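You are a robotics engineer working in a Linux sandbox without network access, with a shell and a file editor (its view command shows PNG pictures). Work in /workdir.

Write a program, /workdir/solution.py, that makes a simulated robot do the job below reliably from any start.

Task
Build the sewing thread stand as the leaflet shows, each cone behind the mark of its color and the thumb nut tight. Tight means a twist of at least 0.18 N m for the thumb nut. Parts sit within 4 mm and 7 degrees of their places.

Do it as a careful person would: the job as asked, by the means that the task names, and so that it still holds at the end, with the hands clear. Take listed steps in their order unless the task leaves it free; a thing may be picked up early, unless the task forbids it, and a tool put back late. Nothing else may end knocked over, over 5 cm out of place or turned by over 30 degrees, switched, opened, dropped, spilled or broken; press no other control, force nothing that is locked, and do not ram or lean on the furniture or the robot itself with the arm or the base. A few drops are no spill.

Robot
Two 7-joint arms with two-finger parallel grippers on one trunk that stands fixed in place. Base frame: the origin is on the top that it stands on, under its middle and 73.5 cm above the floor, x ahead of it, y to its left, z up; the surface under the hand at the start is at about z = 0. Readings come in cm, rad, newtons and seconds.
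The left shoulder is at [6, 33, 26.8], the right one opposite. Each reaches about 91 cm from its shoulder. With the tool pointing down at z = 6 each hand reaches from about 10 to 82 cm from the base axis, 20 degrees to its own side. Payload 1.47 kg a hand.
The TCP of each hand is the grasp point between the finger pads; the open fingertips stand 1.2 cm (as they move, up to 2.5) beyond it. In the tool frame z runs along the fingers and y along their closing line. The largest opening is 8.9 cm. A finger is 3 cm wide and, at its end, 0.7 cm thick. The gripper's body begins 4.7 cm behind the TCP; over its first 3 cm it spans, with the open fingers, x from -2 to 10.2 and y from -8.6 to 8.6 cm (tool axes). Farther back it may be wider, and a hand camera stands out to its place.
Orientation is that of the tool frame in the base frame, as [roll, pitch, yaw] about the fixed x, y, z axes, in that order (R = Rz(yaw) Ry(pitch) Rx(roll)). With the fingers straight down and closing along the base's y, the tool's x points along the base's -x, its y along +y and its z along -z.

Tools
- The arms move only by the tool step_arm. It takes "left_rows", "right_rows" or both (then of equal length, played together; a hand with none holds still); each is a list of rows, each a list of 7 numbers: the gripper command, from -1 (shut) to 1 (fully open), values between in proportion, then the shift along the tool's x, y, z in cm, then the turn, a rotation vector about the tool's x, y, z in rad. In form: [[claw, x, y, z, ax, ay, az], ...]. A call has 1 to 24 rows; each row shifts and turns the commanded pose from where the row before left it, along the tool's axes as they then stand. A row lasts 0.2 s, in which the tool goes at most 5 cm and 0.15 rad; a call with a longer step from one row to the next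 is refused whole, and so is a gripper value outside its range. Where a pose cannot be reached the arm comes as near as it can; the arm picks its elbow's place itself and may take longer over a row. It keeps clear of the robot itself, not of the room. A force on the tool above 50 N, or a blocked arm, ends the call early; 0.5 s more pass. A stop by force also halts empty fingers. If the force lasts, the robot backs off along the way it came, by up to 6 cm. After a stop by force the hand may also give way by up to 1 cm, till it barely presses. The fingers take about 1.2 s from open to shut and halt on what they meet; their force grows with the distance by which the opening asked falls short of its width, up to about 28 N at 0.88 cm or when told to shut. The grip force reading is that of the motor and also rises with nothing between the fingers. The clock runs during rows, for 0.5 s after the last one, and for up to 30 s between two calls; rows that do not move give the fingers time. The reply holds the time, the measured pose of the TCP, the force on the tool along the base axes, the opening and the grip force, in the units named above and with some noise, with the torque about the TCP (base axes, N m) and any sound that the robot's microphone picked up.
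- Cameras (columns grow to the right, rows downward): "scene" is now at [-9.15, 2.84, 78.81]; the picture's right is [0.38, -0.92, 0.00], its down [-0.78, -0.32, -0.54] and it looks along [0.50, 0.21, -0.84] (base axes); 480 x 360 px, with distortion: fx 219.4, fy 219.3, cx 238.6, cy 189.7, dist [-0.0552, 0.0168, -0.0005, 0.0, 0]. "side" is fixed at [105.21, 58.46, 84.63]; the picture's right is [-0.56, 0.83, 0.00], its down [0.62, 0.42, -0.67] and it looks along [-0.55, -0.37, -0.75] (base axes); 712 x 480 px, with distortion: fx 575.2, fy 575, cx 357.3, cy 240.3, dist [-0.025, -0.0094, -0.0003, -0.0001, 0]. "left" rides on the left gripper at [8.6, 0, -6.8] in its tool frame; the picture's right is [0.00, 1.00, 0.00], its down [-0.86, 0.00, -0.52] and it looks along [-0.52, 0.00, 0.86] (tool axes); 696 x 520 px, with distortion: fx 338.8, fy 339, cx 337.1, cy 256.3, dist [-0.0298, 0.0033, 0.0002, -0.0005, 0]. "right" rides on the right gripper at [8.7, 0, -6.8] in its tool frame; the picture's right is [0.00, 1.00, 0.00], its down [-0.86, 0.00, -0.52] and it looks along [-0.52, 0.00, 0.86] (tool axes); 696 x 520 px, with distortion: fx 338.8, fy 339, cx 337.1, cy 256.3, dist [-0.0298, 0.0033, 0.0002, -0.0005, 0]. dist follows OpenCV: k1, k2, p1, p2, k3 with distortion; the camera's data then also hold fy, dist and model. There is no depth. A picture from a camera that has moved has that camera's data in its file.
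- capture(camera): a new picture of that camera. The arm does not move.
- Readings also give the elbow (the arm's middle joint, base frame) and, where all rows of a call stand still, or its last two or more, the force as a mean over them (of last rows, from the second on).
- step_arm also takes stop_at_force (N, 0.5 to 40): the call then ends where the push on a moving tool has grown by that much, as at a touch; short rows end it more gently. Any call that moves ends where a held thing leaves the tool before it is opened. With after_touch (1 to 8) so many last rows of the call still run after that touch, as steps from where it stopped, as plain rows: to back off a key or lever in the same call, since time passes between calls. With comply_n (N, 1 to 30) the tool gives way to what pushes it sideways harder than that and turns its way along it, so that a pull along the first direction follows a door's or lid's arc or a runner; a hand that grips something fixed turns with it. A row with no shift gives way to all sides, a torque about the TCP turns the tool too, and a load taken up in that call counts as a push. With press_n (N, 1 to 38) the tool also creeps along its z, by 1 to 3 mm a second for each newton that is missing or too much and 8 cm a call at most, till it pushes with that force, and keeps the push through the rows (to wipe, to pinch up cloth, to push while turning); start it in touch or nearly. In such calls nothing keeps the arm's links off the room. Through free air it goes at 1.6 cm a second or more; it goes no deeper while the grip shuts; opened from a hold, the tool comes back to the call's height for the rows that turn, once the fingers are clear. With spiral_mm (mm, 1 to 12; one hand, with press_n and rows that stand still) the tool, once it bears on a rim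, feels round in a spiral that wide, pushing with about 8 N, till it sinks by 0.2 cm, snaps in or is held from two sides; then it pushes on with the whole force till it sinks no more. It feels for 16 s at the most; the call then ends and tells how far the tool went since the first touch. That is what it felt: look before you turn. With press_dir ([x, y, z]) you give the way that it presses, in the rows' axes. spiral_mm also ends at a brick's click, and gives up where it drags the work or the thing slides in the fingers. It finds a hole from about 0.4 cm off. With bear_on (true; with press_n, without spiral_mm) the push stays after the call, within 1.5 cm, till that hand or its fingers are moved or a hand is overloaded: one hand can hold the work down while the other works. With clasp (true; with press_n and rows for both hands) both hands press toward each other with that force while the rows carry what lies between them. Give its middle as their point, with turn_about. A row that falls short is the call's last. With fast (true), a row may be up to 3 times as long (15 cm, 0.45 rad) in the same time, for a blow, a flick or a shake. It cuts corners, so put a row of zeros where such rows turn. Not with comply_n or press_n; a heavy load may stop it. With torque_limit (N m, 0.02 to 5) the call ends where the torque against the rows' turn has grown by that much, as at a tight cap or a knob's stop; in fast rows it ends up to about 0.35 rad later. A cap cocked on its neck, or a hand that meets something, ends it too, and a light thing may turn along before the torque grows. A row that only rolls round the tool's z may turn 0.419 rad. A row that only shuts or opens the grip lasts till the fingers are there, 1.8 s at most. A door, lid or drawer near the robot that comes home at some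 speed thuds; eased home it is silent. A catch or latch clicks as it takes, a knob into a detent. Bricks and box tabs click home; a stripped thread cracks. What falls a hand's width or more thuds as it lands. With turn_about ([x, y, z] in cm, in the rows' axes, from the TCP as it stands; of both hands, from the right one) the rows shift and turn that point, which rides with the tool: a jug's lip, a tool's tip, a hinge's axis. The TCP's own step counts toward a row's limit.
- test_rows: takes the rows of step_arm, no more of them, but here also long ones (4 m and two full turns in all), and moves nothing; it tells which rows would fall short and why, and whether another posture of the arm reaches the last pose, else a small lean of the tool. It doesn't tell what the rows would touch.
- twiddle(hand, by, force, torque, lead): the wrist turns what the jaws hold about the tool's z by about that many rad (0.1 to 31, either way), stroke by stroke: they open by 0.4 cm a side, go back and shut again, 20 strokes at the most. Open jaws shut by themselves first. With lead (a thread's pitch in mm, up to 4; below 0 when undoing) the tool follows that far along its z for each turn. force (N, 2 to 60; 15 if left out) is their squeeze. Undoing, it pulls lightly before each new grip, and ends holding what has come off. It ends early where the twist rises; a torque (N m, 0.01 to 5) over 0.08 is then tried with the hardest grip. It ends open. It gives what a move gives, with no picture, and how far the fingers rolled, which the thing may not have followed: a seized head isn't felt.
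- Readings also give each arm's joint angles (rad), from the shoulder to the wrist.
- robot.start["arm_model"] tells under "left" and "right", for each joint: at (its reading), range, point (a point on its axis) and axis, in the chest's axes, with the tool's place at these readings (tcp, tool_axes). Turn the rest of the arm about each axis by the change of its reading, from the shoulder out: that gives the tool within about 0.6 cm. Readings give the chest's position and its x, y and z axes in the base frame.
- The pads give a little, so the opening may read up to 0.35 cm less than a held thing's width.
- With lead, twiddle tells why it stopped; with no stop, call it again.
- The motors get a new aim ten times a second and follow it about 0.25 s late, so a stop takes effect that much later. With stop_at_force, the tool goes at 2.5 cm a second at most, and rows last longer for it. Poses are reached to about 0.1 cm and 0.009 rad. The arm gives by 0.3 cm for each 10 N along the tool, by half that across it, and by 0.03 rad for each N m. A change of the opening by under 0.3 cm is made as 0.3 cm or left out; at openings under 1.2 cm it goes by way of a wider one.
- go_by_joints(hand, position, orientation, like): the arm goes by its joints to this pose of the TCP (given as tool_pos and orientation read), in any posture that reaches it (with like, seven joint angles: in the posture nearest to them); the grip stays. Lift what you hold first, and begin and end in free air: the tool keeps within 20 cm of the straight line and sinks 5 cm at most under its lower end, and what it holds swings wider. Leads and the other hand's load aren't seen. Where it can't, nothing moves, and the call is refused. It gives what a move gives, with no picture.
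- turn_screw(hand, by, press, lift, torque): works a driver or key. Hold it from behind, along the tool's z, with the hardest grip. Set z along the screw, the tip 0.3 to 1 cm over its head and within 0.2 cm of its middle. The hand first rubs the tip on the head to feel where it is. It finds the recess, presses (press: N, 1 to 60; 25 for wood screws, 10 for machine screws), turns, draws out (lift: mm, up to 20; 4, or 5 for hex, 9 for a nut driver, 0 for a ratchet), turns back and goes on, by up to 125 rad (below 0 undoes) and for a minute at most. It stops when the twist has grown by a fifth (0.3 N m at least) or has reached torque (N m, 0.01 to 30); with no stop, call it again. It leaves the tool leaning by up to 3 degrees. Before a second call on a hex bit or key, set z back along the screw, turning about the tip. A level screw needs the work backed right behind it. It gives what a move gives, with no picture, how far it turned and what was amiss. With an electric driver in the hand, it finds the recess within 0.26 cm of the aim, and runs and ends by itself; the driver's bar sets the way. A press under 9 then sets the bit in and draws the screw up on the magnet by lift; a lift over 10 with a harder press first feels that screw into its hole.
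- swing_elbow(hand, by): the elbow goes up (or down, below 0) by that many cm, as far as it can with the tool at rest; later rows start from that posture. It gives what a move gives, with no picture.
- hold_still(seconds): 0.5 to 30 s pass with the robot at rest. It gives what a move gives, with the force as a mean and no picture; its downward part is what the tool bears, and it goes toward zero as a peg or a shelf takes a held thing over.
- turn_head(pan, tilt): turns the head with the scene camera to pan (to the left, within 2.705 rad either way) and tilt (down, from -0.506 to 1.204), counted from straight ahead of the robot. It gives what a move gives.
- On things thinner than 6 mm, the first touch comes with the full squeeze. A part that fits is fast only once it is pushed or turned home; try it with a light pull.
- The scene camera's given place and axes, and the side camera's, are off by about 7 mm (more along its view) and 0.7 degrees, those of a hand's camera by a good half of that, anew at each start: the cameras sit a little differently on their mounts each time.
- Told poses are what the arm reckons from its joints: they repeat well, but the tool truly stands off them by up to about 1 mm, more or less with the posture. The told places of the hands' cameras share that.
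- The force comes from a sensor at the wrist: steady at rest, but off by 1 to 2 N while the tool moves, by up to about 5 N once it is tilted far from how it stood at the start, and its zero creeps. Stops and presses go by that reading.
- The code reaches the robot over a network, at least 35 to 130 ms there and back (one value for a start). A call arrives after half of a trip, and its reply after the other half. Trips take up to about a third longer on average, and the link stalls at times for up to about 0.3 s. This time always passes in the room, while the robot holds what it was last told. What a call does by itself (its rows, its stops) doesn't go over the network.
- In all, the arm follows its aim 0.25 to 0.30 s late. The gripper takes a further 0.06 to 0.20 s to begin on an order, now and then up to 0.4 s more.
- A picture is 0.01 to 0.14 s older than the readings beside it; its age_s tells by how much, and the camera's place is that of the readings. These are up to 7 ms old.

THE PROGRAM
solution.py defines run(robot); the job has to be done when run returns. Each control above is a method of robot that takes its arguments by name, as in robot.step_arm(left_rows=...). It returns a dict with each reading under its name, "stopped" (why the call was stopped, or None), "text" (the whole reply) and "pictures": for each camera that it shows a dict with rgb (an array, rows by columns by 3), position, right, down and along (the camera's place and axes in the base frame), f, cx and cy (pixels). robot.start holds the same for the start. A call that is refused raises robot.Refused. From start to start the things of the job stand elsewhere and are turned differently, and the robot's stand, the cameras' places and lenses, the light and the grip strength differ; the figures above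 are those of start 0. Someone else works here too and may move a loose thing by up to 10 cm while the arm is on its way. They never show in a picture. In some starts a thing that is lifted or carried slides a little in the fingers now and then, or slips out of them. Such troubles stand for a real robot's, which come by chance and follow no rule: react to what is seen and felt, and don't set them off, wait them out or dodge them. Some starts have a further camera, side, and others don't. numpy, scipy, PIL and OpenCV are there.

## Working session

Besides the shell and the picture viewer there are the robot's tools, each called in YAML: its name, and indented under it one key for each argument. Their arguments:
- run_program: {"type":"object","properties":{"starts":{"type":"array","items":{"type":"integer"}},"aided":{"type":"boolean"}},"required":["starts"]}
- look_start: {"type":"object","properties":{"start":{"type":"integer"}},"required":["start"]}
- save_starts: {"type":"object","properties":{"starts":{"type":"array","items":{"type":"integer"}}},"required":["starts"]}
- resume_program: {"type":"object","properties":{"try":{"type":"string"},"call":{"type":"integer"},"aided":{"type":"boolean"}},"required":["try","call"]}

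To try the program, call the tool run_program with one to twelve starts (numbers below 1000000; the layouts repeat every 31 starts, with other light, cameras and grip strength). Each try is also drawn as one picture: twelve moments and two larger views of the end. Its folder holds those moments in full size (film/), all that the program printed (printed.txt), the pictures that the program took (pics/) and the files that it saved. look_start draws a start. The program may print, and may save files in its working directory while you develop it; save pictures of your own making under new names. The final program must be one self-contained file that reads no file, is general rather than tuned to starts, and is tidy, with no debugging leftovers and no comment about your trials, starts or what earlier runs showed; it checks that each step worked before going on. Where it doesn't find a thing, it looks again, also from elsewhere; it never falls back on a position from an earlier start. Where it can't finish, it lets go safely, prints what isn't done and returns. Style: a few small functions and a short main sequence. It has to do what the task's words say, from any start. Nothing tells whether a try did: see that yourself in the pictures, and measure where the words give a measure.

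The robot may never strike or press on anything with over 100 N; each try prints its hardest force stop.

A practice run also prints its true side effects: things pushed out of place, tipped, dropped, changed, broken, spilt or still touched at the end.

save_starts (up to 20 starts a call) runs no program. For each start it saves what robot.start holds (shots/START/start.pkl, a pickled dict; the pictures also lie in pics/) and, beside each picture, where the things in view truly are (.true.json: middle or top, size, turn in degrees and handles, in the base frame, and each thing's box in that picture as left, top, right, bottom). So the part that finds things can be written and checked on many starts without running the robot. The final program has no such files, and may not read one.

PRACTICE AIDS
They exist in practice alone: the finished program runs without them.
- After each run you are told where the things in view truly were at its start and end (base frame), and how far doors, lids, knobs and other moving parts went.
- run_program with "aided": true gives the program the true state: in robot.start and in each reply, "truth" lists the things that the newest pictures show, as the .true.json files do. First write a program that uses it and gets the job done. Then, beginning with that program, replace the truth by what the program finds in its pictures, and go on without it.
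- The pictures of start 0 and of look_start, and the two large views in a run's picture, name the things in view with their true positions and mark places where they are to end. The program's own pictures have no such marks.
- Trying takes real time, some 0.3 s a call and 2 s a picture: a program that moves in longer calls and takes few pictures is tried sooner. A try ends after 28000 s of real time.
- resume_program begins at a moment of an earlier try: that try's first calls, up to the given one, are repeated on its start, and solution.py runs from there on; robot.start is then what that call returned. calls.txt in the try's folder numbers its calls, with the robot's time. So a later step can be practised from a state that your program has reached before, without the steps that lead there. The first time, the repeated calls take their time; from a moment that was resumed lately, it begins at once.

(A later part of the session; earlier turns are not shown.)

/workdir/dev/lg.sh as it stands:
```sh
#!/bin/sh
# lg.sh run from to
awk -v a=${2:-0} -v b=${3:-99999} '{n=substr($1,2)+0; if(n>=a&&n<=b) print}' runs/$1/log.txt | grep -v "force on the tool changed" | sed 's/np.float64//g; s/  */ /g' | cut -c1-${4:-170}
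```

```bash
cd /workdir && dev/lg.sh 019_start70 318 392 200 | cut -c1-150; for d in runs/01[789]_*; do echo -n "$d "; grep -E 'TAKE|lower' $d/log.txt | awk '$3=="TAKE"{if(n>2)printf "%s:%d ",k,n; k=$5;n=0} $3=="lower"{n++} END{if(n>2)printf "%s:%d ",k,n; print ""}'; done
```

```text
[318 613s] sight v55 cone sup 1.00 moved [ 0.03 -0.02 0.27 0.01 0.22 0. ] err(mm) [-0.5 0.2 1.1] tilt 0.3/0
[318 613s] TAKE left guide [75.06 22.48 2.06] grip 0 open 4.2 hand 10 tilt 2 lean 10 head -1
[324 620s] sight v56 guide sup 0.98 moved [-0.32 -0.28 0.09 0.15 -0.14 -0.17] err(mm) [-0.7 -1.7 -0.3] tilt 2.6/0
[327 626s] sight v57 guide sup 0.87 moved [ 0.5 -0.35 0.28 -0.05 0.19 0.04] err(mm) [-0.2 -2.1 -0.1] tilt 2.5/0
[329 629s] taken gap 2.2
[331 635s] PUT guide [49.28 15.38 15.78] tilt 0 hand 10
[333 636s] grip v58 sup 0.92 moved [-0.04 0.01 0.01 -0.01 0.04 -0.1 ] err(mm) [ 0.4 -0.3 0.4] tilt 0.1/3
[333 636s] sight v58 mast sup 0.76 moved [ 0.03 -0.03 -0.01 0.42 -0.6 -0.04] err(mm) [-0.7 -1.1 0.5] tilt 0.0/0
[334 639s] centre [-0.22 -0.12 0.61] 1
[335 640s] centre [ 0.37 0.25 -0.52] 1
[336 643s] lower -0.32 F [-0.7, 0.0, -0.3] gap 2.2
[337 645s] lower 0.38 F [-0.7, 0.1, 0.8] gap 2.2
[340 647s] grip v59 sup 0.88 moved [ 0.07 -0.01 0.11 -0.01 -0.08 -0.06] err(mm) [-0.2 -0.6 0.7] tilt 0.1/3
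[340 647s] sight v59 mast sup 0.25 moved [-0. 0. 0. -0. 0. 0.] err(mm) [ 0.3 -1.1 0.5] tilt 0.0/0
[341 648s] centre [-0.25 -0.01 -0.8 ] 1
[342 650s] lower 0.40 F [-0.9, -0.2, 0.9] gap 2.2
[345 652s] grip v60 sup 0.83 moved [ 0.03 -0.01 0.07 -0.01 -0.05 -0.02] err(mm) [ 0.3 -1.1 0.5] tilt 0.2/3
[345 652s] sight v60 mast sup 0.25 moved [-0. 0. 0. -0. 0. 0.] err(mm) [ 0.3 -1.1 0.5] tilt 0.0/0
[348 654s] centre [ 0.59 0.12 -0.7 ] 3
[349 656s] lower 0.42 F [-0.8, 0.0, 0.8] gap 2.2
[352 658s] grip v61 sup 0.84 moved [ 0.04 0. 0.04 -0.01 -0.01 -0.01] err(mm) [ 0.1 -1.1 -0.1] tilt 0.3/2
[352 658s] sight v61 mast sup 0.18 moved [-0. 0. 0. -0. 0. 0.] err(mm) [ 0.3 -1.1 0.5] tilt 0.0/0
[354 660s] centre [-0.23 0.25 -0.07] 2
[355 661s] lower 0.40 F [-0.9, 0.2, 0.5] gap 2.2
[358 663s] grip v62 sup 0.87 moved [-0. 0. 0.02 -0.01 0. 0.01] err(mm) [ 0.5 -0.9 0.7] tilt 0.3/2
[358 663s] sight v62 mast sup 0.23 moved [-0. 0. 0. -0. 0. 0.] err(mm) [ 0.3 -1.1 0.5] tilt 0.0/0
[359 664s] centre [-0.18 0.37 -0.5 ] 1
[360 666s] lower 0.39 F [-0.6, 0.1, -0.4] gap 2.2
[363 668s] grip v63 sup 0.85 moved [-0.01 -0.05 0.15 -0. -0.14 0.02] err(mm) [ 0.3 -0.5 -0.1] tilt 0.4/2
[363 668s] sight v63 mast sup 0.28 moved [-0. 0. 0. -0. 0. 0.] err(mm) [ 0.3 -1.1 0.5] tilt 0.0/0
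[364 669s] centre [ 0.47 0.01 -1. ] 1
[365 671s] lower 0.41 F [-0.8, 0.0, 0.4] gap 2.2
[368 673s] grip v64 sup 0.91 moved [-0.05 0.01 0.06 -0.01 -0.11 0.02] err(mm) [-0.2 -0.9 -0.4] tilt 0.4/1
[368 673s] sight v64 mast sup 0.26 moved [-0. 0. 0. -0. 0. 0.] err(mm) [ 0.3 -1.1 0.5] tilt 0.0/0
[369 674s] centre [ 0.21 -0.41 0.1 ] 1
[370 676s] lower 0.41 F [-0.9, 0.0, 0.6] gap 2.2
[373 677s] grip v65 sup 0.91 moved [ 0.03 -0.01 0.07 -0.01 -0.09 0. ] err(mm) [ 0.7 -1.1 -0.2] tilt 0.5/2
[373 677s] sight v65 mast sup 0.26 moved [-0. 0. 0. -0. 0. 0.] err(mm) [ 0.3 -1.1 0.5] tilt 0.0/0
[374 679s] centre [-0.49 -0.05 -0.06] 1
[375 680s] lower 0.43 F [-0.9, 0.0, 0.7] gap 2.2
[378 682s] grip v66 sup 0.91 moved [ 0.01 0. 0.05 -0.01 -0.03 0.01] err(mm) [-0.3 -0.5 0.2] tilt 0.1/1
[378 682s] sight v66 mast sup 0.20 moved [-0. 0. 0. -0. 0. 0.] err(mm) [-0.7 -2.1 0.5] tilt 0.0/0
[379 683s] centre [-0.09 0.1 -0.7 ] 1
[380 685s] lower 0.42 F [-0.8, 0.0, 1.0] gap 2.2
[383 687s] grip v67 sup 0.91 moved [ 0. 0. -0.01 -0.01 0. 0.01] err(mm) [-0.3 -0.6 -0.2] tilt 0.1/1
[383 687s] sight v67 mast sup 0.83 moved [ 0. -0.02 -0. 0.29 0.29 0.92] err(mm) [ 0.7 -1.5 0.5] tilt 0.4/1
[386 690s] centre [-0.57 0.02 -0.4 ] 3
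[387 692s] lower 0.08 F [-1.0, 0.2, 0.7] gap 2.2
[391 698s] sight v68 guide sup 1.00 moved [-0.18 0.96 0.14 0.62 0.46 0.13] err(mm) [ 0.2 -0.3 0.8] tilt 0.7/0
[391 698s] TAKE left nut [17.42 19.65 1.03] grip 0 open 4.8 hand 22 tilt 2 lean -20 head -45
runs/017_start40 mast:3 
runs/017_start41 guide:3 guide:4 guide:3 
runs/017_start43 
runs/017_start44 guide:4 
runs/017_start45 guide:3 
runs/017_start48 
runs/018_start49 
runs/018_start50 spindle:3 guide:3 
runs/018_start52 mast:3 
runs/018_start54 guide:4 
runs/018_start56 guide:4 
runs/018_start58 spindle:5 guide:3 
runs/018_start60 guide:4 
runs/018_start64 
runs/018_start67 spindle:4 guide:4 
runs/018_start70 cone:3 
runs/019_start100 guide:3 
runs/019_start101 nut:6 
runs/019_start104 
runs/019_start70 guide:11 
runs/019_start72 
runs/019_start73 
runs/019_start77 
runs/019_start78 spindle:3 
runs/019_start90 
runs/019_start99 mast:3 guide:3 
```

```bash
cd /workdir && for d in runs/01[789]_*; do grep -E 'TAKE|lower|sight|grip v' $d/log.txt | awk -v d=$d '$3=="TAKE"{if(k=="guide")print d, o; k=$5;o=""} k=="guide"&&$3=="lower"{o=o" L"$4} k=="guide"&&$3=="sight"&&$5=="guide"{o=o" s"$NF} k=="guide"&&$3=="grip"{o=o" g"$NF}' | cut -c6-190; done
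```

```text
017_start40  s3.0/0 s3.0/0 g0.0/3 L-0.37 L0.14 s0.8/0
017_start41  s4.3/0 s4.2/0
017_start41  s10.9/11 s10.9/11 g0.2/3 L-0.36 L0.37 g0.2/2 L0.06 s1.1/0
017_start41  s1.1/0 s1.0/0
017_start41  s5.5/170 s5.5/170 g0.2/175 L-0.34 L0.04 s1.4/180
017_start41  s1.7/180 s1.7/180 L0.17
017_start41  s0.8/180 s0.8/180 g0.5/179 L-0.34 L0.01 s1.0/180
017_start41  s1.3/180 s1.2/180 L0.21
017_start41  s0.5/180 s0.5/180 g0.5/180 L-0.27 L0.37 g0.3/179 L0.35 g0.3/179 L-0.01 s0.7/180
017_start41  s0.6/180 s0.6/180 L0.08
017_start41  s0.6/180 s0.5/180 g0.4/180 L-0.32 L0.05 s0.7/180
017_start41  s0.9/180 s0.9/180 L0.17
017_start41  s0.5/180 s0.4/180 g2.4/178 L-0.38 L0.44 g0.3/180 L0.04 s1.0/180
017_start43  s3.5/0 s3.5/0
017_start43  s0.9/0 s0.9/0 g0.4/1 L-0.41 L0.03 s0.5/0
017_start44  s1.6/0 s1.5/0 g0.1/2 L-0.39 L0.39 g0.4/2 L0.41 g0.4/1 L0.08 s1.3/0
017_start45  s1.7/0 s1.7/0 g0.2/2 L-0.34 L0.49 g0.1/2 L0.15 s0.3/0
017_start48  s3.4/0 s3.4/0
017_start48  s0.8/0 s0.8/0 g0.3/1 L-0.32 L0.04 s1.1/0
018_start49  s1.7/0 s1.7/0 g0.3/2 L-0.38 L0.11 s0.2/0
018_start50  s3.5/0 s3.4/0 g0.3/3 L-0.28 L0.64 g0.5/2 L0.24 s1.0/0
018_start52  s1.4/0 s1.4/0 g0.2/1 L-0.36 L0.12 s0.6/0
018_start54  s1.9/0 s1.9/0 g0.2/2 L-0.38 L0.51 g0.2/2 L0.49 g0.4/2 L0.19 s1.4/0
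018_start56  s3.6/0 s3.6/0 g0.4/2 L-0.39 L0.58 g0.3/1 L0.46 g0.1/1 L0.15 s0.8/0
018_start58  s2.1/0 s2.0/0 g0.2/2 L-0.36 L0.45 g0.2/2 L0.14 s1.3/0
018_start60  s1.1/0 s1.1/0 g1.2/2 L-0.37 L0.44 g1.3/2 L0.42 g0.8/2 L0.05 s1.7/1
018_start64  s1.8/0 s1.8/0 g0.1/2 L-0.39 L0.13 s1.3/0
018_start67  s2.4/0 s2.5/0 g1.9/2 L-0.37 L0.57 g0.3/1 L0.54 g0.6/1 L0.20 s1.4/0
018_start70  s89.8/0 s90.0/0
018_start70  s89.9/0 s89.4/0
018_start70  s87.0/0 s87.1/0
019_start100  s1.0/0 s1.0/0 g0.1/1 L-0.35 L0.45 g0.2/1 L0.13 s1.0/0
019_start101  s0.1/0 s0.2/0 g0.4/0 L-0.33 L0.04 s1.0/0
019_start104  s1.2/0 s1.1/0 g0.5/2 L-0.48 L0.02 s1.4/1
019_start70  s2.6/0 s2.5/0 g0.1/3 L-0.32 L0.38 g0.1/3 L0.40 g0.2/3 L0.42 g0.3/2 L0.40 g0.3/2 L0.39 g0.4/2 L0.41 g0.4/1 L0.41 g0.5/2 L0.43 g0.1/1 L0.42 g0.1/1 L0.08 s0.7/0
019_start72  s1.8/0 s1.9/0
019_start72  s0.4/0 s0.4/0 g0.3/0 L-0.30 L-0.00 s0.2/0
019_start73  s1.2/0 s1.1/0 g0.9/1 L-0.42 L0.04 s0.9/1
019_start77  s1.8/0 s1.7/0 g0.4/1 L-0.29 L0.13 s0.6/1
019_start78  s0.9/0 s0.9/0 g0.6/0 L-0.37 L0.06 s1.0/0
019_start90  s1.2/0 s1.2/0 g0.1/2 L-0.30 L0.26 s1.8/0
019_start99  s2.1/0 s2.0/0 g0.9/3 L-0.42 L0.39 g0.6/2 L0.10 s1.3/1
```

```bash
cd /workdir; ls; wc -l src/*; cat build.sh; ls runs 2>/dev/null | tail -20
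```

```text
build.sh
dev
lay.py
lay2.py
mont.py
pics
runs
shots
solution.py
src
src_013
src_017
start0
  203 src/a_geometry.py
  141 src/b_kit.py
  176 src/c_vision.py
  193 src/d_search.py
  146 src/e_arm.py
  189 src/f_plan.py
  202 src/g_bench.py
  189 src/h_handle.py
  319 src/i_steps.py
  114 src/z_debug.py
 1872 total
#!/bin/sh
cd /workdir
if [ "$1" = final ]; then cat src/[a-y]_*.py > solution.py; else cat src/[a-z]_*.py | sed "s/^#DROPS/_DROP = dict($1)/" > solution.py; fi
python -c "import ast;ast.parse(open('solution.py').read())" && wc -l solution.py
018_start49
018_start50
018_start52
018_start54
018_start56
018_start58
018_start60
018_start64
018_start67
018_start70
019_start100
019_start101
019_start104
019_start70
019_start72
019_start73
019_start77
019_start78
019_start90
019_start99
```

```bash
cd /workdir; cat src/a_geometry.py src/b_kit.py src/c_vision.py
```

```text
"""Builds the sewing thread stand.

The left arm does the work. Its hand camera finds every part by matching the
part's outline to the edges in the pictures. Lengths are in cm, poses are 4x4
matrices, and a part's own frame lies at the middle of its underside.
"""
from collections import Counter
from contextlib import suppress
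from copy import copy
from dataclasses import dataclass
from functools import lru_cache
from itertools import chain, permutations, product
from typing import Callable, NamedTuple

import cv2
import numpy as np
from numpy.linalg import inv, norm
from scipy.ndimage import map_coordinates
from scipy.optimize import least_squares
from scipy.spatial.transform import Rotation


class Setback(Exception):
    """A step did not work out and may be tried again."""


class NoWay(Setback):
    """The arm cannot get to a pose, and has not set out for it."""


class Lost(Setback):
    """A thing is not where it was thought to be."""

    def __init__(self, message, thing=None):
        super().__init__(message)
        self.thing = thing


# ------------------------------------------------------------------- poses

def frame(step):
    """The pose for [x, y, z, rotation vector], or a stack of poses for a stack of steps."""
    step = np.asarray(step, float)
    pose = np.zeros(step.shape[:-1] + (4, 4))
    pose[..., :3, :3] = Rotation.from_rotvec(step[..., 3:]).as_matrix()
    pose[..., :3, 3] = step[..., :3]
    pose[..., 3, 3] = 1
    return pose


def step_of(pose):
    return np.r_[pose[:3, 3], Rotation.from_matrix(pose[:3, :3]).as_rotvec()]


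def shift(x=0.0, y=0.0, z=0.0):
    return frame([x, y, z, 0, 0, 0])


def turn(x=0.0, y=0.0, z=0.0):
    """A turn by a rotation vector given in degrees."""
    return frame(np.radians([0, 0, 0, x, y, z]))


def apply(pose, points):
    return points @ np.swapaxes(pose[..., :3, :3], -1, -2) + pose[..., None, :3, 3]


def apart(a, b, lever):
    """How far two poses are apart; their turn counts at a lever of the given length."""
    return norm(step_of(inv(a) @ b) * [1, 1, 1, lever, lever, lever])


def tilt_between(a, b):
    """The angle in degrees between the z axes of two poses."""
    return np.degrees(np.arccos(np.clip(a[:3, 2] @ b[:3, 2], -1, 1)))


def upright(pose, like):
    """A slightly leaning pose, with its z axis set along that of `like`."""
    return pose @ frame([0, 0, 0, *np.cross([0, 0, 1], like[:3, 2] @ pose[:3, :3])])


def hand_turn(heading, lean):
    """Fingers down, camera on the side `heading`, fingertips leaning to that side."""
    return turn(z=heading) @ turn(y=-lean) @ turn(x=180)


# ------------------------------------------------------------------ shapes

@dataclass
class Solid:
    """An upright box or tapered rod. `drawn` names its visible edges: top, bottom, sides."""
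    low: np.ndarray
    high: np.ndarray
    radii: tuple
    drawn: str

    def distance(self, points):
        """How far the points lie outside (below 0: inside)."""
        offset = points - (self.low + self.high) / 2
        beyond = np.abs(offset) - (self.high - self.low) / 2
        if self.radii:
            radius = np.interp(points[..., 2], [self.low[2], self.high[2]], self.radii)
            beyond = np.stack([norm(offset[..., :2], axis=-1) - radius, beyond[..., 2]], -1)
        return norm(beyond.clip(0), axis=-1) + beyond.max(-1).clip(None, 0)

    def hides(self, points, eye, margin):
        """Which points this solid, grown by `margin`, hides from an eye in its housing."""
        ray = eye - points + 1e-9
        ray *= 1 - 3.5 / norm(ray, axis=1, keepdims=True)
        ends = (np.array([[self.low - margin], [self.high + margin]]) - points) / ray
        enter, leave = ends.min(0).max(1).clip(0), ends.max(0).min(1).clip(None, 1)
        if not self.radii:
            return enter < leave
        along = np.linspace(enter, leave, 9)[..., None]
        return (enter < leave) & (self.distance(points + along * ray).min(0) < margin)

    def outline(self, height, spacing, most=16):
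        """Points round the solid at a share of its height, and the directions there."""
        centre, half = (self.low + self.high) / 2, (self.high - self.low) / 2
        centre[2] = np.interp(height, [0, 1], [self.low[2], self.high[2]])
        if self.radii:
            radius = np.interp(height, [0, 1], self.radii)
            angles = 2 * np.pi * spread(np.clip(6.3 * radius / spacing, 12, 2 * most))
            x, y = np.cos(angles), np.sin(angles)
            return centre + radius * np.c_[x, y, 0 * x], np.c_[-y, x, 0 * x]
        points, ways = [], []
        for way, side in product(np.eye(3)[:2], (-1, 1)):
            shares = 2 * spread(np.clip(2 * half @ way / spacing, 2, most)) - 1
            points += [centre + half * (t * way + side * way[[1, 0, 2]]) for t in shares]
            ways += [way] * len(shares)
        return np.array(points), np.array(ways)

    def edges(self, spacing):
        """Rows of point, direction, radius, taper and side; side is 0 but on a rod's flanks."""
        rows = []
        for height, letter in enumerate("bt"):
            if letter in self.drawn:
                rows += [[*p, *way, 0, 0, 0] for p, way in zip(*self.outline(height, spacing))]
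        length = self.high[2] - self.low[2]
        for share in spread(np.clip(length / spacing, 2, 12)) if "s" in self.drawn else []:
            z = self.low[2] + share * length
            if self.radii:
                x, y = (self.low + self.high)[:2] / 2
                radius, taper = np.interp(share, [0, 1], self.radii), np.diff(self.radii)[0] / length
                rows += [[x, y, z, 0, 0, 1, radius, taper, side] for side in (-1, 1)]
            else:
                corners = product(*zip(self.low[:2], self.high[:2]))
                rows += [[x, y, z, 0, 0, 1, 0, 0, 0] for x, y in corners]
        return rows


def spread(count):
    return (np.arange(int(count)) + 0.5) / int(count)


def box(length, width, z0, z1, drawn="", x=0.0, y=0.0):
    return Solid(np.array([x - length / 2, y - width / 2, z0]),
                 np.array([x + length / 2, y + width / 2, z1]), (), drawn)


def rod(r0, r1, z0, z1, drawn="", x=0.0, y=0.0):
    r = max(r0, r1)
    return Solid(np.array([x - r, y - r, z0]), np.array([x + r, y + r, z1]), (r0, r1), drawn)


def hole(radius, z, x=0.0, y=0.0):
    return rod(radius, radius, z, z, "t", x, y)


class Shape:
    """Solids that make up one thing; those with no height are lines on its faces."""

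    def __init__(self, *solids, spacing=0.35):
        self.solids = [s for s in solids if s.high[2] > s.low[2]]
        self.rows = np.array([row for s in solids for row in s.edges(spacing)])
        self.bounds = Solid(np.min([s.low for s in solids], 0), np.max([s.high for s in solids], 0), (), "")
        self.height = self.bounds.high[2]
        self.skin = np.vstack([s.outline(height, 0.9)[0] for s in self.solids for height in
                               np.linspace(0, 1, 2 + int(s.high[2] - s.low[2]))])

    def distance(self, points):
        return np.min([s.distance(points) for s in self.solids], 0)

    def hides(self, points, eye, margin):
        hidden = self.bounds.hides(points, eye, margin + 0.2)
        if hidden.any():
            hidden[hidden] = np.any([s.hides(points[hidden], eye, margin) for s in self.solids], 0)
        return hidden

    def edges(self, eye, which=slice(None)):
        """Edge points and directions as seen from `eye` (one place or a stack of them)."""
        rows = self.rows[which]
        radius, taper, side = rows[:, 6:].T
        sight = eye[..., None, :] - rows[:, :3]
        level = np.hypot(sight[..., 0], sight[..., 1]) + 1e-9
        cos = ((radius + taper * sight[..., 2]) / level).clip(-1, 1)
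        sin = side * np.sqrt(1 - cos ** 2)
        x, y = sight[..., 0] / level, sight[..., 1] / level
        outward = np.stack([x * cos - y * sin, y * cos + x * sin, 0 * x], -1)
        return rows[:, :3] + radius[:, None] * outward, rows[:, 3:6] + taper[:, None] * outward


# ----------------------------------------------------------------- the kit

BOARD_TOP = 0.9
BOSSES = (-8.5, 0.0, 8.5)
SOCKET_Y, MARK_Y = -6.0, 2.65
PLATE_TOP, SADDLE_FLOOR = 1.4, 13.5

FOOT = Shape(
    box(25.0, 11.2, 0, 1.2, "t", y=-2.13), box(24.4, 10.6, 1.2, PLATE_TOP, y=-2.13),
    box(2.66, 2.15, PLATE_TOP, 3.57, "t", y=SOCKET_Y), box(1.67, 1.19, 3.57, 3.57, "t", y=SOCKET_Y),
    *[rod(1.22, 1.22, PLATE_TOP, 2.67, "t", x) for x in BOSSES],
    *[hole(0.45, 2.67, x) for x in BOSSES],
    *[box(2.43, 0.83, PLATE_TOP, PLATE_TOP, "t", x, MARK_Y) for x in BOSSES])
MAST = Shape(
    box(1.58, 1.08, 0, 12.95, "bs"),
    box(2.35, 2.86, 12.95, SADDLE_FLOOR, "b"),
    box(2.35, 2.36, SADDLE_FLOOR, SADDLE_FLOOR, "t"),
    *[box(2.35, 0.25, SADDLE_FLOOR, 13.9, "t", y=y) for y in (-1.305, 1.305)],
    rod(0.39, 0.39, SADDLE_FLOOR, 15.4, "ts"))
SPINDLE = Shape(rod(0.28, 0.4, 0, 0.12, "b"), rod(0.4, 0.4, 0.12, 7.88, "bts"), rod(0.4, 0.28, 7.88, 8.0, "t"))
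HOLDER = Shape(
    rod(2.21, 2.21, 0, 0.4, "bt"), rod(1.255, 1.255, 0.4, 1.8, "s"),
    rod(1.255, 0.96, 1.8, 3.2, "ts"), hole(0.49, 3.2), hole(0.49, 0))
CONE = Shape(
    rod(2.18, 2.18, 0, 0.5, "b"), rod(2.2, 1.71, 0.5, 6.49, "ts"), rod(1.7, 1.16, 6.49, 6.84),
    rod(1.155, 1.155, 6.84, 7.24, "bt"), hole(0.89, 7.24))
GUIDE = Shape(
    box(21.0, 2.2, 0, 0.8, "bts"), hole(0.45, 0), hole(0.45, 0.8),
    *[hole(0.27, z, x) for z in (0, 0.8) for x in (-9.0, -3.5, 3.5, 9.0)])
NUT = Shape(
    rod(1.03, 1.03, 0, 0.45, "b"), rod(1.39, 1.39, 0.45, 1.5, "bs"), rod(1.39, 1.354, 1.5, 1.6, "t"),
    hole(0.48, 1.6), hole(0.48, 0), spacing=0.25)
CUPS = Shape(
    box(2.7, 2.2, BOARD_TOP, 3.1, "t", 17.0, -7.5),
    *[rod(1.14, 1.14, BOARD_TOP, 1.85, "t", x, 3.0) for x in (-16.0, -20.5, -25.0)],
    *[box(1.0, 3.6, BOARD_TOP, 2.1, "", x, 7.5) for x in (18.5, 30.5)])
BOARD = Shape(box(76.0, 23.5, -3.0, BOARD_TOP, "t"), *CUPS.solids)
LEAFLET = Shape(box(42.0, 30.0, -8.0, 0, y=15.0), box(42.0, 9.5, 0, 0, "t", y=4.75),
                box(15.1, 6.8, 0, 0, "t", 10.05, 4.6))
LEAFLET_SLOPE = 60.4
TABLE = Shape(box(200.0, 200.0, -5.0, 0, "t"))
PILLAR = Shape(rod(6.4, 6.4, 0, 2.0, "t"), rod(5.2, 5.2, 2.0, 16.0), rod(6.5, 6.5, 16.0, 33.0))
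TRUNK = Shape(rod(5.2, 5.2, 0, 8.0, "t"), box(21.0, 6.5, 7.0, 11.5, x=-2.0), rod(3.5, 3.5, 11.5, 40.0, x=-2.5))


class Grip(NamedTuple):
    """A way to hold a part."""
    width: float          # between the fingers
    tips: float           # height of the fingertips over the part's underside
    leans: tuple          # of the hand against the part's axis, the best first
    tilts: list           # of the part, at which it can be set down from this grip
    bite: float = None    # for a part on its side: how far the fingertips reach past its axis
    along: float = 0      # how far from that axis it is gripped
    base: np.ndarray = np.eye(4)    # the frame in which all this is meant


class Kind(NamedTuple):
    """How a kind of part is handled."""
    turns: list           # after which it looks the same
    depth: float          # how far it sinks into or over what takes it
    play: float           # it is home when it stops less than this over its place
    grips: list           # for a standing part first, then for a fallen one


def flipped(shape):
    return shift(z=shape.height) @ turn(x=180)


def by_its_faces(low, high, tips, along=0):
    """A grip for a part on its side, on the faces at two heights of it."""
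    return Grip(high - low, tips, (0,), LEVEL, along=along, base=shift(z=(low + high) / 2) @ turn(x=90))


def tilted(*angles):
    return [turn(y=angle) for angle in angles]


ROUND, TWO_WAYS = [turn(z=angle) for angle in range(0, 360, 15)], [np.eye(4), turn(z=180)]
LEVEL, FLAT = tilted(0), tilted(90, -90)
SIDEWAYS = (80, 70, 90, 60, 105, -85, -105, 120, -65)
BY_AN_END = [(9.7, (20, 35, 50)), (-9.7, (-20, -35, -50))]
KINDS = {
    "mast": Kind(TWO_WAYS, 2.2, 0.4, [
        Grip(2.9, 11.9, (0, 15, 30, -15), LEVEL),
        *[Grip(width, tips, SIDEWAYS, FLAT, bite, base=turn(z=face))
          for tips in (8.0, 9.6, 5.5, 2.0) for width, bite, face in ((1.1, 0.7, 0), (1.6, 0.5, 90))]]),
    "spindle": Kind(ROUND + [flipped(SPINDLE) @ heading for heading in ROUND], 1.4, 0.4, [
        Grip(0.8, 5.0, (15, 25, 5, 35, 45, -15), LEVEL),
        *[Grip(0.8, tips, SIDEWAYS, FLAT, 0.1) for tips in (4.0, 5.6, 2.6)],
        *[by_its_faces(0, SPINDLE.height, -0.12, along) for along in (0, 1.3, -1.3)]]),
    "holder": Kind(ROUND, 6.6, 0.4, [
        Grip(2.45, 0.7, (25, 35, 15, 45, 55, 0, -15), LEVEL), Grip(2.45, 1.1, (25, 45, 0, -20), LEVEL),
        Grip(2.45, 0.7, (90, 100, -90), tilted(35, -35, 114, -114), 0.4),
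        Grip(4.4, -0.4, (60, 80, 100, -60, -90, 120, -120), tilted(35, -35, 114, -114), 1.0),
        Grip(4.4, 2.2, (20, 0, 40, -20), tilted(50, -50, 0), base=flipped(HOLDER)),
        by_its_faces(0, 0.4, 1.45), by_its_faces(0, HOLDER.height, -0.2)]),
    "cone": Kind(ROUND, 6.1, 0.4, [
        Grip(3.8, 3.2, (20, 30, 10, 0, 40, -15, 50), LEVEL), Grip(3.7, 4.2, (20, 0, 40), LEVEL),
        *[Grip(width, tips, SIDEWAYS, LEVEL + FLAT, bite) for width, tips, bite in (
            (3.9, 2.8, 1.4), (3.7, 4.2, 0.7), (4.1, 0.8, 0.7))],
        by_its_faces(0, CONE.height, -0.7), Grip(4.2, 4.5, (60, -50, 20, 0), FLAT + LEVEL, base=flipped(CONE))]),
    "guide": Kind(TWO_WAYS + [flipped(GUIDE) @ heading for heading in TWO_WAYS], 2.0, 0.26, [
        Grip(2.2, -0.3, (10, 0, 20, -10), LEVEL, along=3.2),
        *[Grip(2.2, 0.25, (0, 8, -8), LEVEL, along=along) for along in (3.2, 5.5, -3.2, 8.5, -7.0)],
        *[Grip(2.2, 0.25, leans, LEVEL, along=along) for along, leans in BY_AN_END],
        *[by_its_faces(0, GUIDE.height, 0.1, along)._replace(leans=leans, tilts=[turn(x=40)])
          for along, leans in [(3.2, (0,)), (7.0, (0,)), *BY_AN_END]]]),
    "nut": Kind(ROUND, 0.5, 0.26, [
        Grip(2.75, 0.4, (0, 10, -10, 20, -20, 30, 45), LEVEL),
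        Grip(2.75, 0.1, (60, 75, -55, -75, 90), tilted(25, -25) + FLAT, 1.0),
        Grip(2.75, 0.3, (58, 52), FLAT, 1.5, base=flipped(NUT)), by_its_faces(0, NUT.height, -0.3),
        Grip(2.75, 0.25, (0, 15, -15, 30, 45), LEVEL, base=flipped(NUT))])}


@lru_cache
def hand_shape(gap):
    """The gripper with its camera, in the tool frame."""
    half, tip = gap / 2, fingertip(gap)
    fingers = [solid for side in (-1, 1) for solid in (
        box(3.0, 0.75, tip - 1.9, tip, y=side * (half + 0.375)),
        box(3.0, 1.4, tip - 4.4, tip - 1.9, y=side * (half + 0.7)),
        box(2.6, 2.8, -4.7, tip - 4.4, y=side * (half + 1.4)))]
    knuckles = box(1.8, min(17.2, 10.6 + gap), -9.0, -2.8 - 0.25 * gap)
    return Shape(*fingers, knuckles, box(5.8, 10.0, -8.0, -4.7), box(7.5, 10.0, -15.0, -8.0),
                 box(2.6, 3.4, -11.6, -8.0, x=-4.5), box(5.0, 1.2, -12.5, -8.0, x=6.0),
                 box(3.4, 2.8, -9.8, -6.2, x=9.5))


def fingertip(gap):
    """How far the fingertips stand beyond the TCP."""
    return np.sqrt(5.47 ** 2 - (gap / 2 - 0.95) ** 2) - 3.0


@dataclass(eq=False)
class Thing:
    name: str
    shape: Shape
    pose: np.ndarray
    colour: str = ""


# ------------------------------------------------------------------ vision

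DIRECTIONS = 8
RANDOM = np.random.default_rng(0)


class View:
    """A picture from a hand camera, with its edges and the hand as it stood."""

    def __init__(self, picture, tool, mount, gap):
        self.lens = np.array([[picture["f"], 0, picture["cx"]],
                              [0, picture["fy"], picture["cy"]], [0, 0, 1]])
        rgb = cv2.undistort(picture["rgb"].astype(np.float32), self.lens, np.array(picture["dist"]))
        self.rgb = cv2.GaussianBlur(rgb, (0, 0), 0.7)
        self.tool, self.mount = tool, mount
        self.hand = Thing("hand", hand_shape(round(gap, 1)), tool)
        self.find_edges()

    def find_edges(self):
        dx, dy = (cv2.Sobel(self.rgb, cv2.CV_32F, *order) / 8 for order in ((1, 0), (0, 1)))
        self.contrast = np.hypot(dx, dy).max(-1)
        self.faint = max(1.5, 2.5 * np.median(self.contrast))
        self.across = np.arctan2(2 * (dx * dy).sum(-1), (dx * dx - dy * dy).sum(-1))
        self.use_edges(cv2.Canny((16 * dx).astype(np.int16), (16 * dy).astype(np.int16),
                                 16 * self.faint, 32 * self.faint, L2gradient=True) > 0)

    def use_edges(self, edge):
        """For each direction, the distance from an edge that runs that way, in tenths of a pixel."""
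        blanks = (~edge | (np.cos(self.across - 2 * np.pi * k / DIRECTIONS) < 0.75) for k in range(DIRECTIONS))
        self.edge, self.edge_distance = edge, np.array([
            cv2.convertScaleAbs(cv2.distanceTransform(blank.astype(np.uint8), cv2.DIST_L2, 3), alpha=10)
            for blank in blanks])
        self.edge_distance[:, [0, -1]] = self.edge_distance[:, :, [0, -1]] = 255

    def covered_by(self, things):
        """Which pixels the things cover."""
        mask = np.zeros(self.edge.shape, np.uint8)
        for thing in things:
            for solid in thing.shape.solids:
                rims = np.vstack([solid.outline(height, 0.3)[0] for height in (0, 1)])
                if apply(inv(self.camera) @ thing.pose, rims)[:, 2].min() > 2:
                    cv2.fillConvexPoly(mask, cv2.convexHull(self.project(thing.pose, rims).astype(np.int32)), 1)
        return cv2.dilate(mask, np.ones((7, 7))) > 0

    def unexplained(self, parts, bare_views):
        """This view without the edges of known parts and those that the bare bench has, too."""
        edge = self.edge & ~self.covered_by([self.hand, *parts])
        for bare in sorted(bare_views, key=lambda view: norm(view.camera - self.camera))[:1]:
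            old, new = ((view.lens @ (inv(view.camera) @ shift(z=BOARD_TOP))[:3, [0, 1, 3]]) for view in (bare, self))
            before = cv2.warpPerspective(bare.contrast, new @ inv(old), edge.shape[::-1])
            edge &= self.contrast > 1.5 * cv2.dilate(before, np.ones((5, 5)))
        view = copy(self)
        view.use_edges(edge)
        return view

    @property
    def camera(self):
        return self.tool @ self.mount

    def eye(self, pose):
        """Where the camera is in the frame of `pose`."""
        return ((self.camera[:3, 3] - pose[..., :3, 3])[..., None, :] @ pose[..., :3, :3])[..., 0, :]

    def project(self, pose, points):
        seen = apply(inv(self.camera) @ pose, points) @ self.lens.T
        return seen[..., :2] / seen[..., 2:].clip(0.1)

    def trace(self, shape, pose, which):
        """Pixels of a shape's edge points, and the unit normals there."""
        points, ways = shape.edges(self.eye(pose), which)
        pixels = self.project(pose, points)
        along = self.project(pose, points + 0.01 * ways) - pixels + 1e-12
        return pixels, along[..., ::-1] * [1, -1] / norm(along, axis=-1, keepdims=True)

    def shows(self, pose, points, others):
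        """Which points lie in the picture and behind neither the hand nor other things."""
        pixels = self.project(pose, points)
        free = ((pixels > 6) & (pixels < np.array(self.rgb.shape[1::-1]) - 6)).all(-1)
        for other in [self.hand, *others]:
            free &= ~other.shape.hides(apply(inv(other.pose) @ pose, points), self.eye(other.pose), 0.06)
        return free

    def visible_edges(self, shape, pose, others=()):
        points, _ = shape.edges(self.eye(pose))
        free = self.shows(pose, points, others) & ~shape.hides(points, self.eye(pose), -0.03)
        return np.flatnonzero(free & (apply(pose, points)[:, 2] > -0.3))

    def closeness(self, shape, poses, which, tolerance):
        """For each pose and edge point: 1 on a matching edge, 0 beyond `tolerance` pixels."""
        pixels, normals = self.trace(shape, poses, which)
        way = np.rint(np.arctan2(normals[..., 1], normals[..., 0]) * DIRECTIONS / np.pi)
        column, row = np.moveaxis(np.rint(pixels).clip(0, np.array(self.rgb.shape[1::-1]) - 1), -1, 0)
        distance = self.edge_distance[way.astype(int) % DIRECTIONS, row.astype(int), column.astype(int)]
        return (1 - distance / (10 * tolerance)).clip(0)

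    def sample(self, pixels):
        where = np.moveaxis(pixels, -1, 0)[::-1]
        return np.stack([map_coordinates(self.rgb[..., k], where, order=1, mode="nearest")
                         for k in range(3)], -1)

    def snap(self, shape, pose, which, reach):
        """The edge that each edge point meets within `reach` pixels: place, normal, found or not."""
        pixels, normals = self.trace(shape, pose, which)
        steps = np.arange(-reach - 1.5, reach + 1.6, 0.25)
        line = self.sample(pixels[:, None] + steps[:, None] * normals[:, None])
        slope, steps = norm(line[:, 4:] - line[:, :-4], axis=-1) / np.sqrt(3), steps[2:-2]
        peak = (slope[:, 4:-4] >= slope[:, 2:-6]) & (slope[:, 4:-4] >= slope[:, 6:-2])
        merit = peak * np.sqrt(slope[:, 4:-4]) * np.exp(-0.7 * (steps[4:-4] / reach) ** 2)
        best = merit.argmax(1) + 4
        top = slope[np.arange(len(best)), best]
        weight = (slope - 0.7 * top[:, None]).clip(1e-9) * (np.abs(steps - steps[best, None]) < 1.1)
        offset = weight @ steps / weight.sum(1)
        return pixels + offset[:, None] * normals, normals, peak.any(1) & (top > self.faint)


def misses(view, shape, poses, which, targets, normals):
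    """By how many pixels the edge points miss the edges that they were snapped to."""
    points, _ = shape.edges(view.eye(poses), which)
    return ((view.project(poses, points) - targets) * normals).sum(-1)


def snap_all(shape, pose, views, others, reach):
    """For each view: its edge points that meet an edge, with those edges."""
    matches = []
    for view in views:
        which = view.visible_edges(shape, pose, others)
        targets, normals, found = view.snap(shape, pose, which, reach)
        matches.append((which[found], targets[found], normals[found]))
    return matches


def support(shape, pose, views, others=()):
    """The share of a shape's visible outline that the pictures show."""
    hits = [view.closeness(shape, pose, view.visible_edges(shape, pose, others), 1.5) > 0
            for view in views]
    return sum(map(np.sum, hits)) / max(sum(map(len, hits)), 0.2 * len(views) * len(shape.rows))


def is_in_sight(shape, pose, views, others):
    """Whether enough of a shape is in view to tell if it is there."""
    return np.mean([len(view.visible_edges(shape, pose, others)) for view in views]) > 0.2 * len(shape.rows)


def locate(shape, views, guess, slack, others=(), pivot=None):
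    """The pose near `guess` that fits the pictures best.

    `slack` is how far it is likely off, as a step in the frame `pivot`, or in its own.
    """
    pivot = guess if pivot is None else pivot
    slack = np.array(slack, float)

    def pose_at(steps):
        return pivot @ frame(steps * slack) @ inv(pivot) @ guess

    step = np.zeros(6)
    for scale, tolerance in ((1.0, 7), (0.5, 4.5), (0.25, 3), (0.12, 2.5)):
        steps = step + np.r_[np.zeros((1, 6)), scale * RANDOM.normal(size=(400, 6))]
        poses = pose_at(steps)
        near = np.hstack([view.closeness(shape, poses, thin(view.visible_edges(shape, poses[0], others)),
                                         tolerance) for view in views])
        step = steps[np.argmax(near.sum(1) / (near.shape[1] + 1) - 0.004 * (steps ** 2).sum(1))]
    for reach in (3.0, 2.0, 1.5, 1.5):
        matches = snap_all(shape, pose_at(step), views, others, reach)
        for _ in range(3):
            poses = pose_at(step + 0.01 * np.r_[np.zeros((1, 6)), np.eye(6)])
            off = np.hstack([misses(view, shape, poses, *match) for view, match in zip(views, matches)])
            slopes = (off[1:] - off[0]) / 0.01
            weighted = slopes * 0.5 / (1 + (3 * off[0] / reach) ** 2)
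            step = step - np.linalg.solve(weighted @ slopes.T + np.eye(6), weighted @ off[0] + step)
    return pose_at(step)


def thin(which, most=70):
    return which[(spread(most) * len(which)).astype(int)] if len(which) > most else which
```

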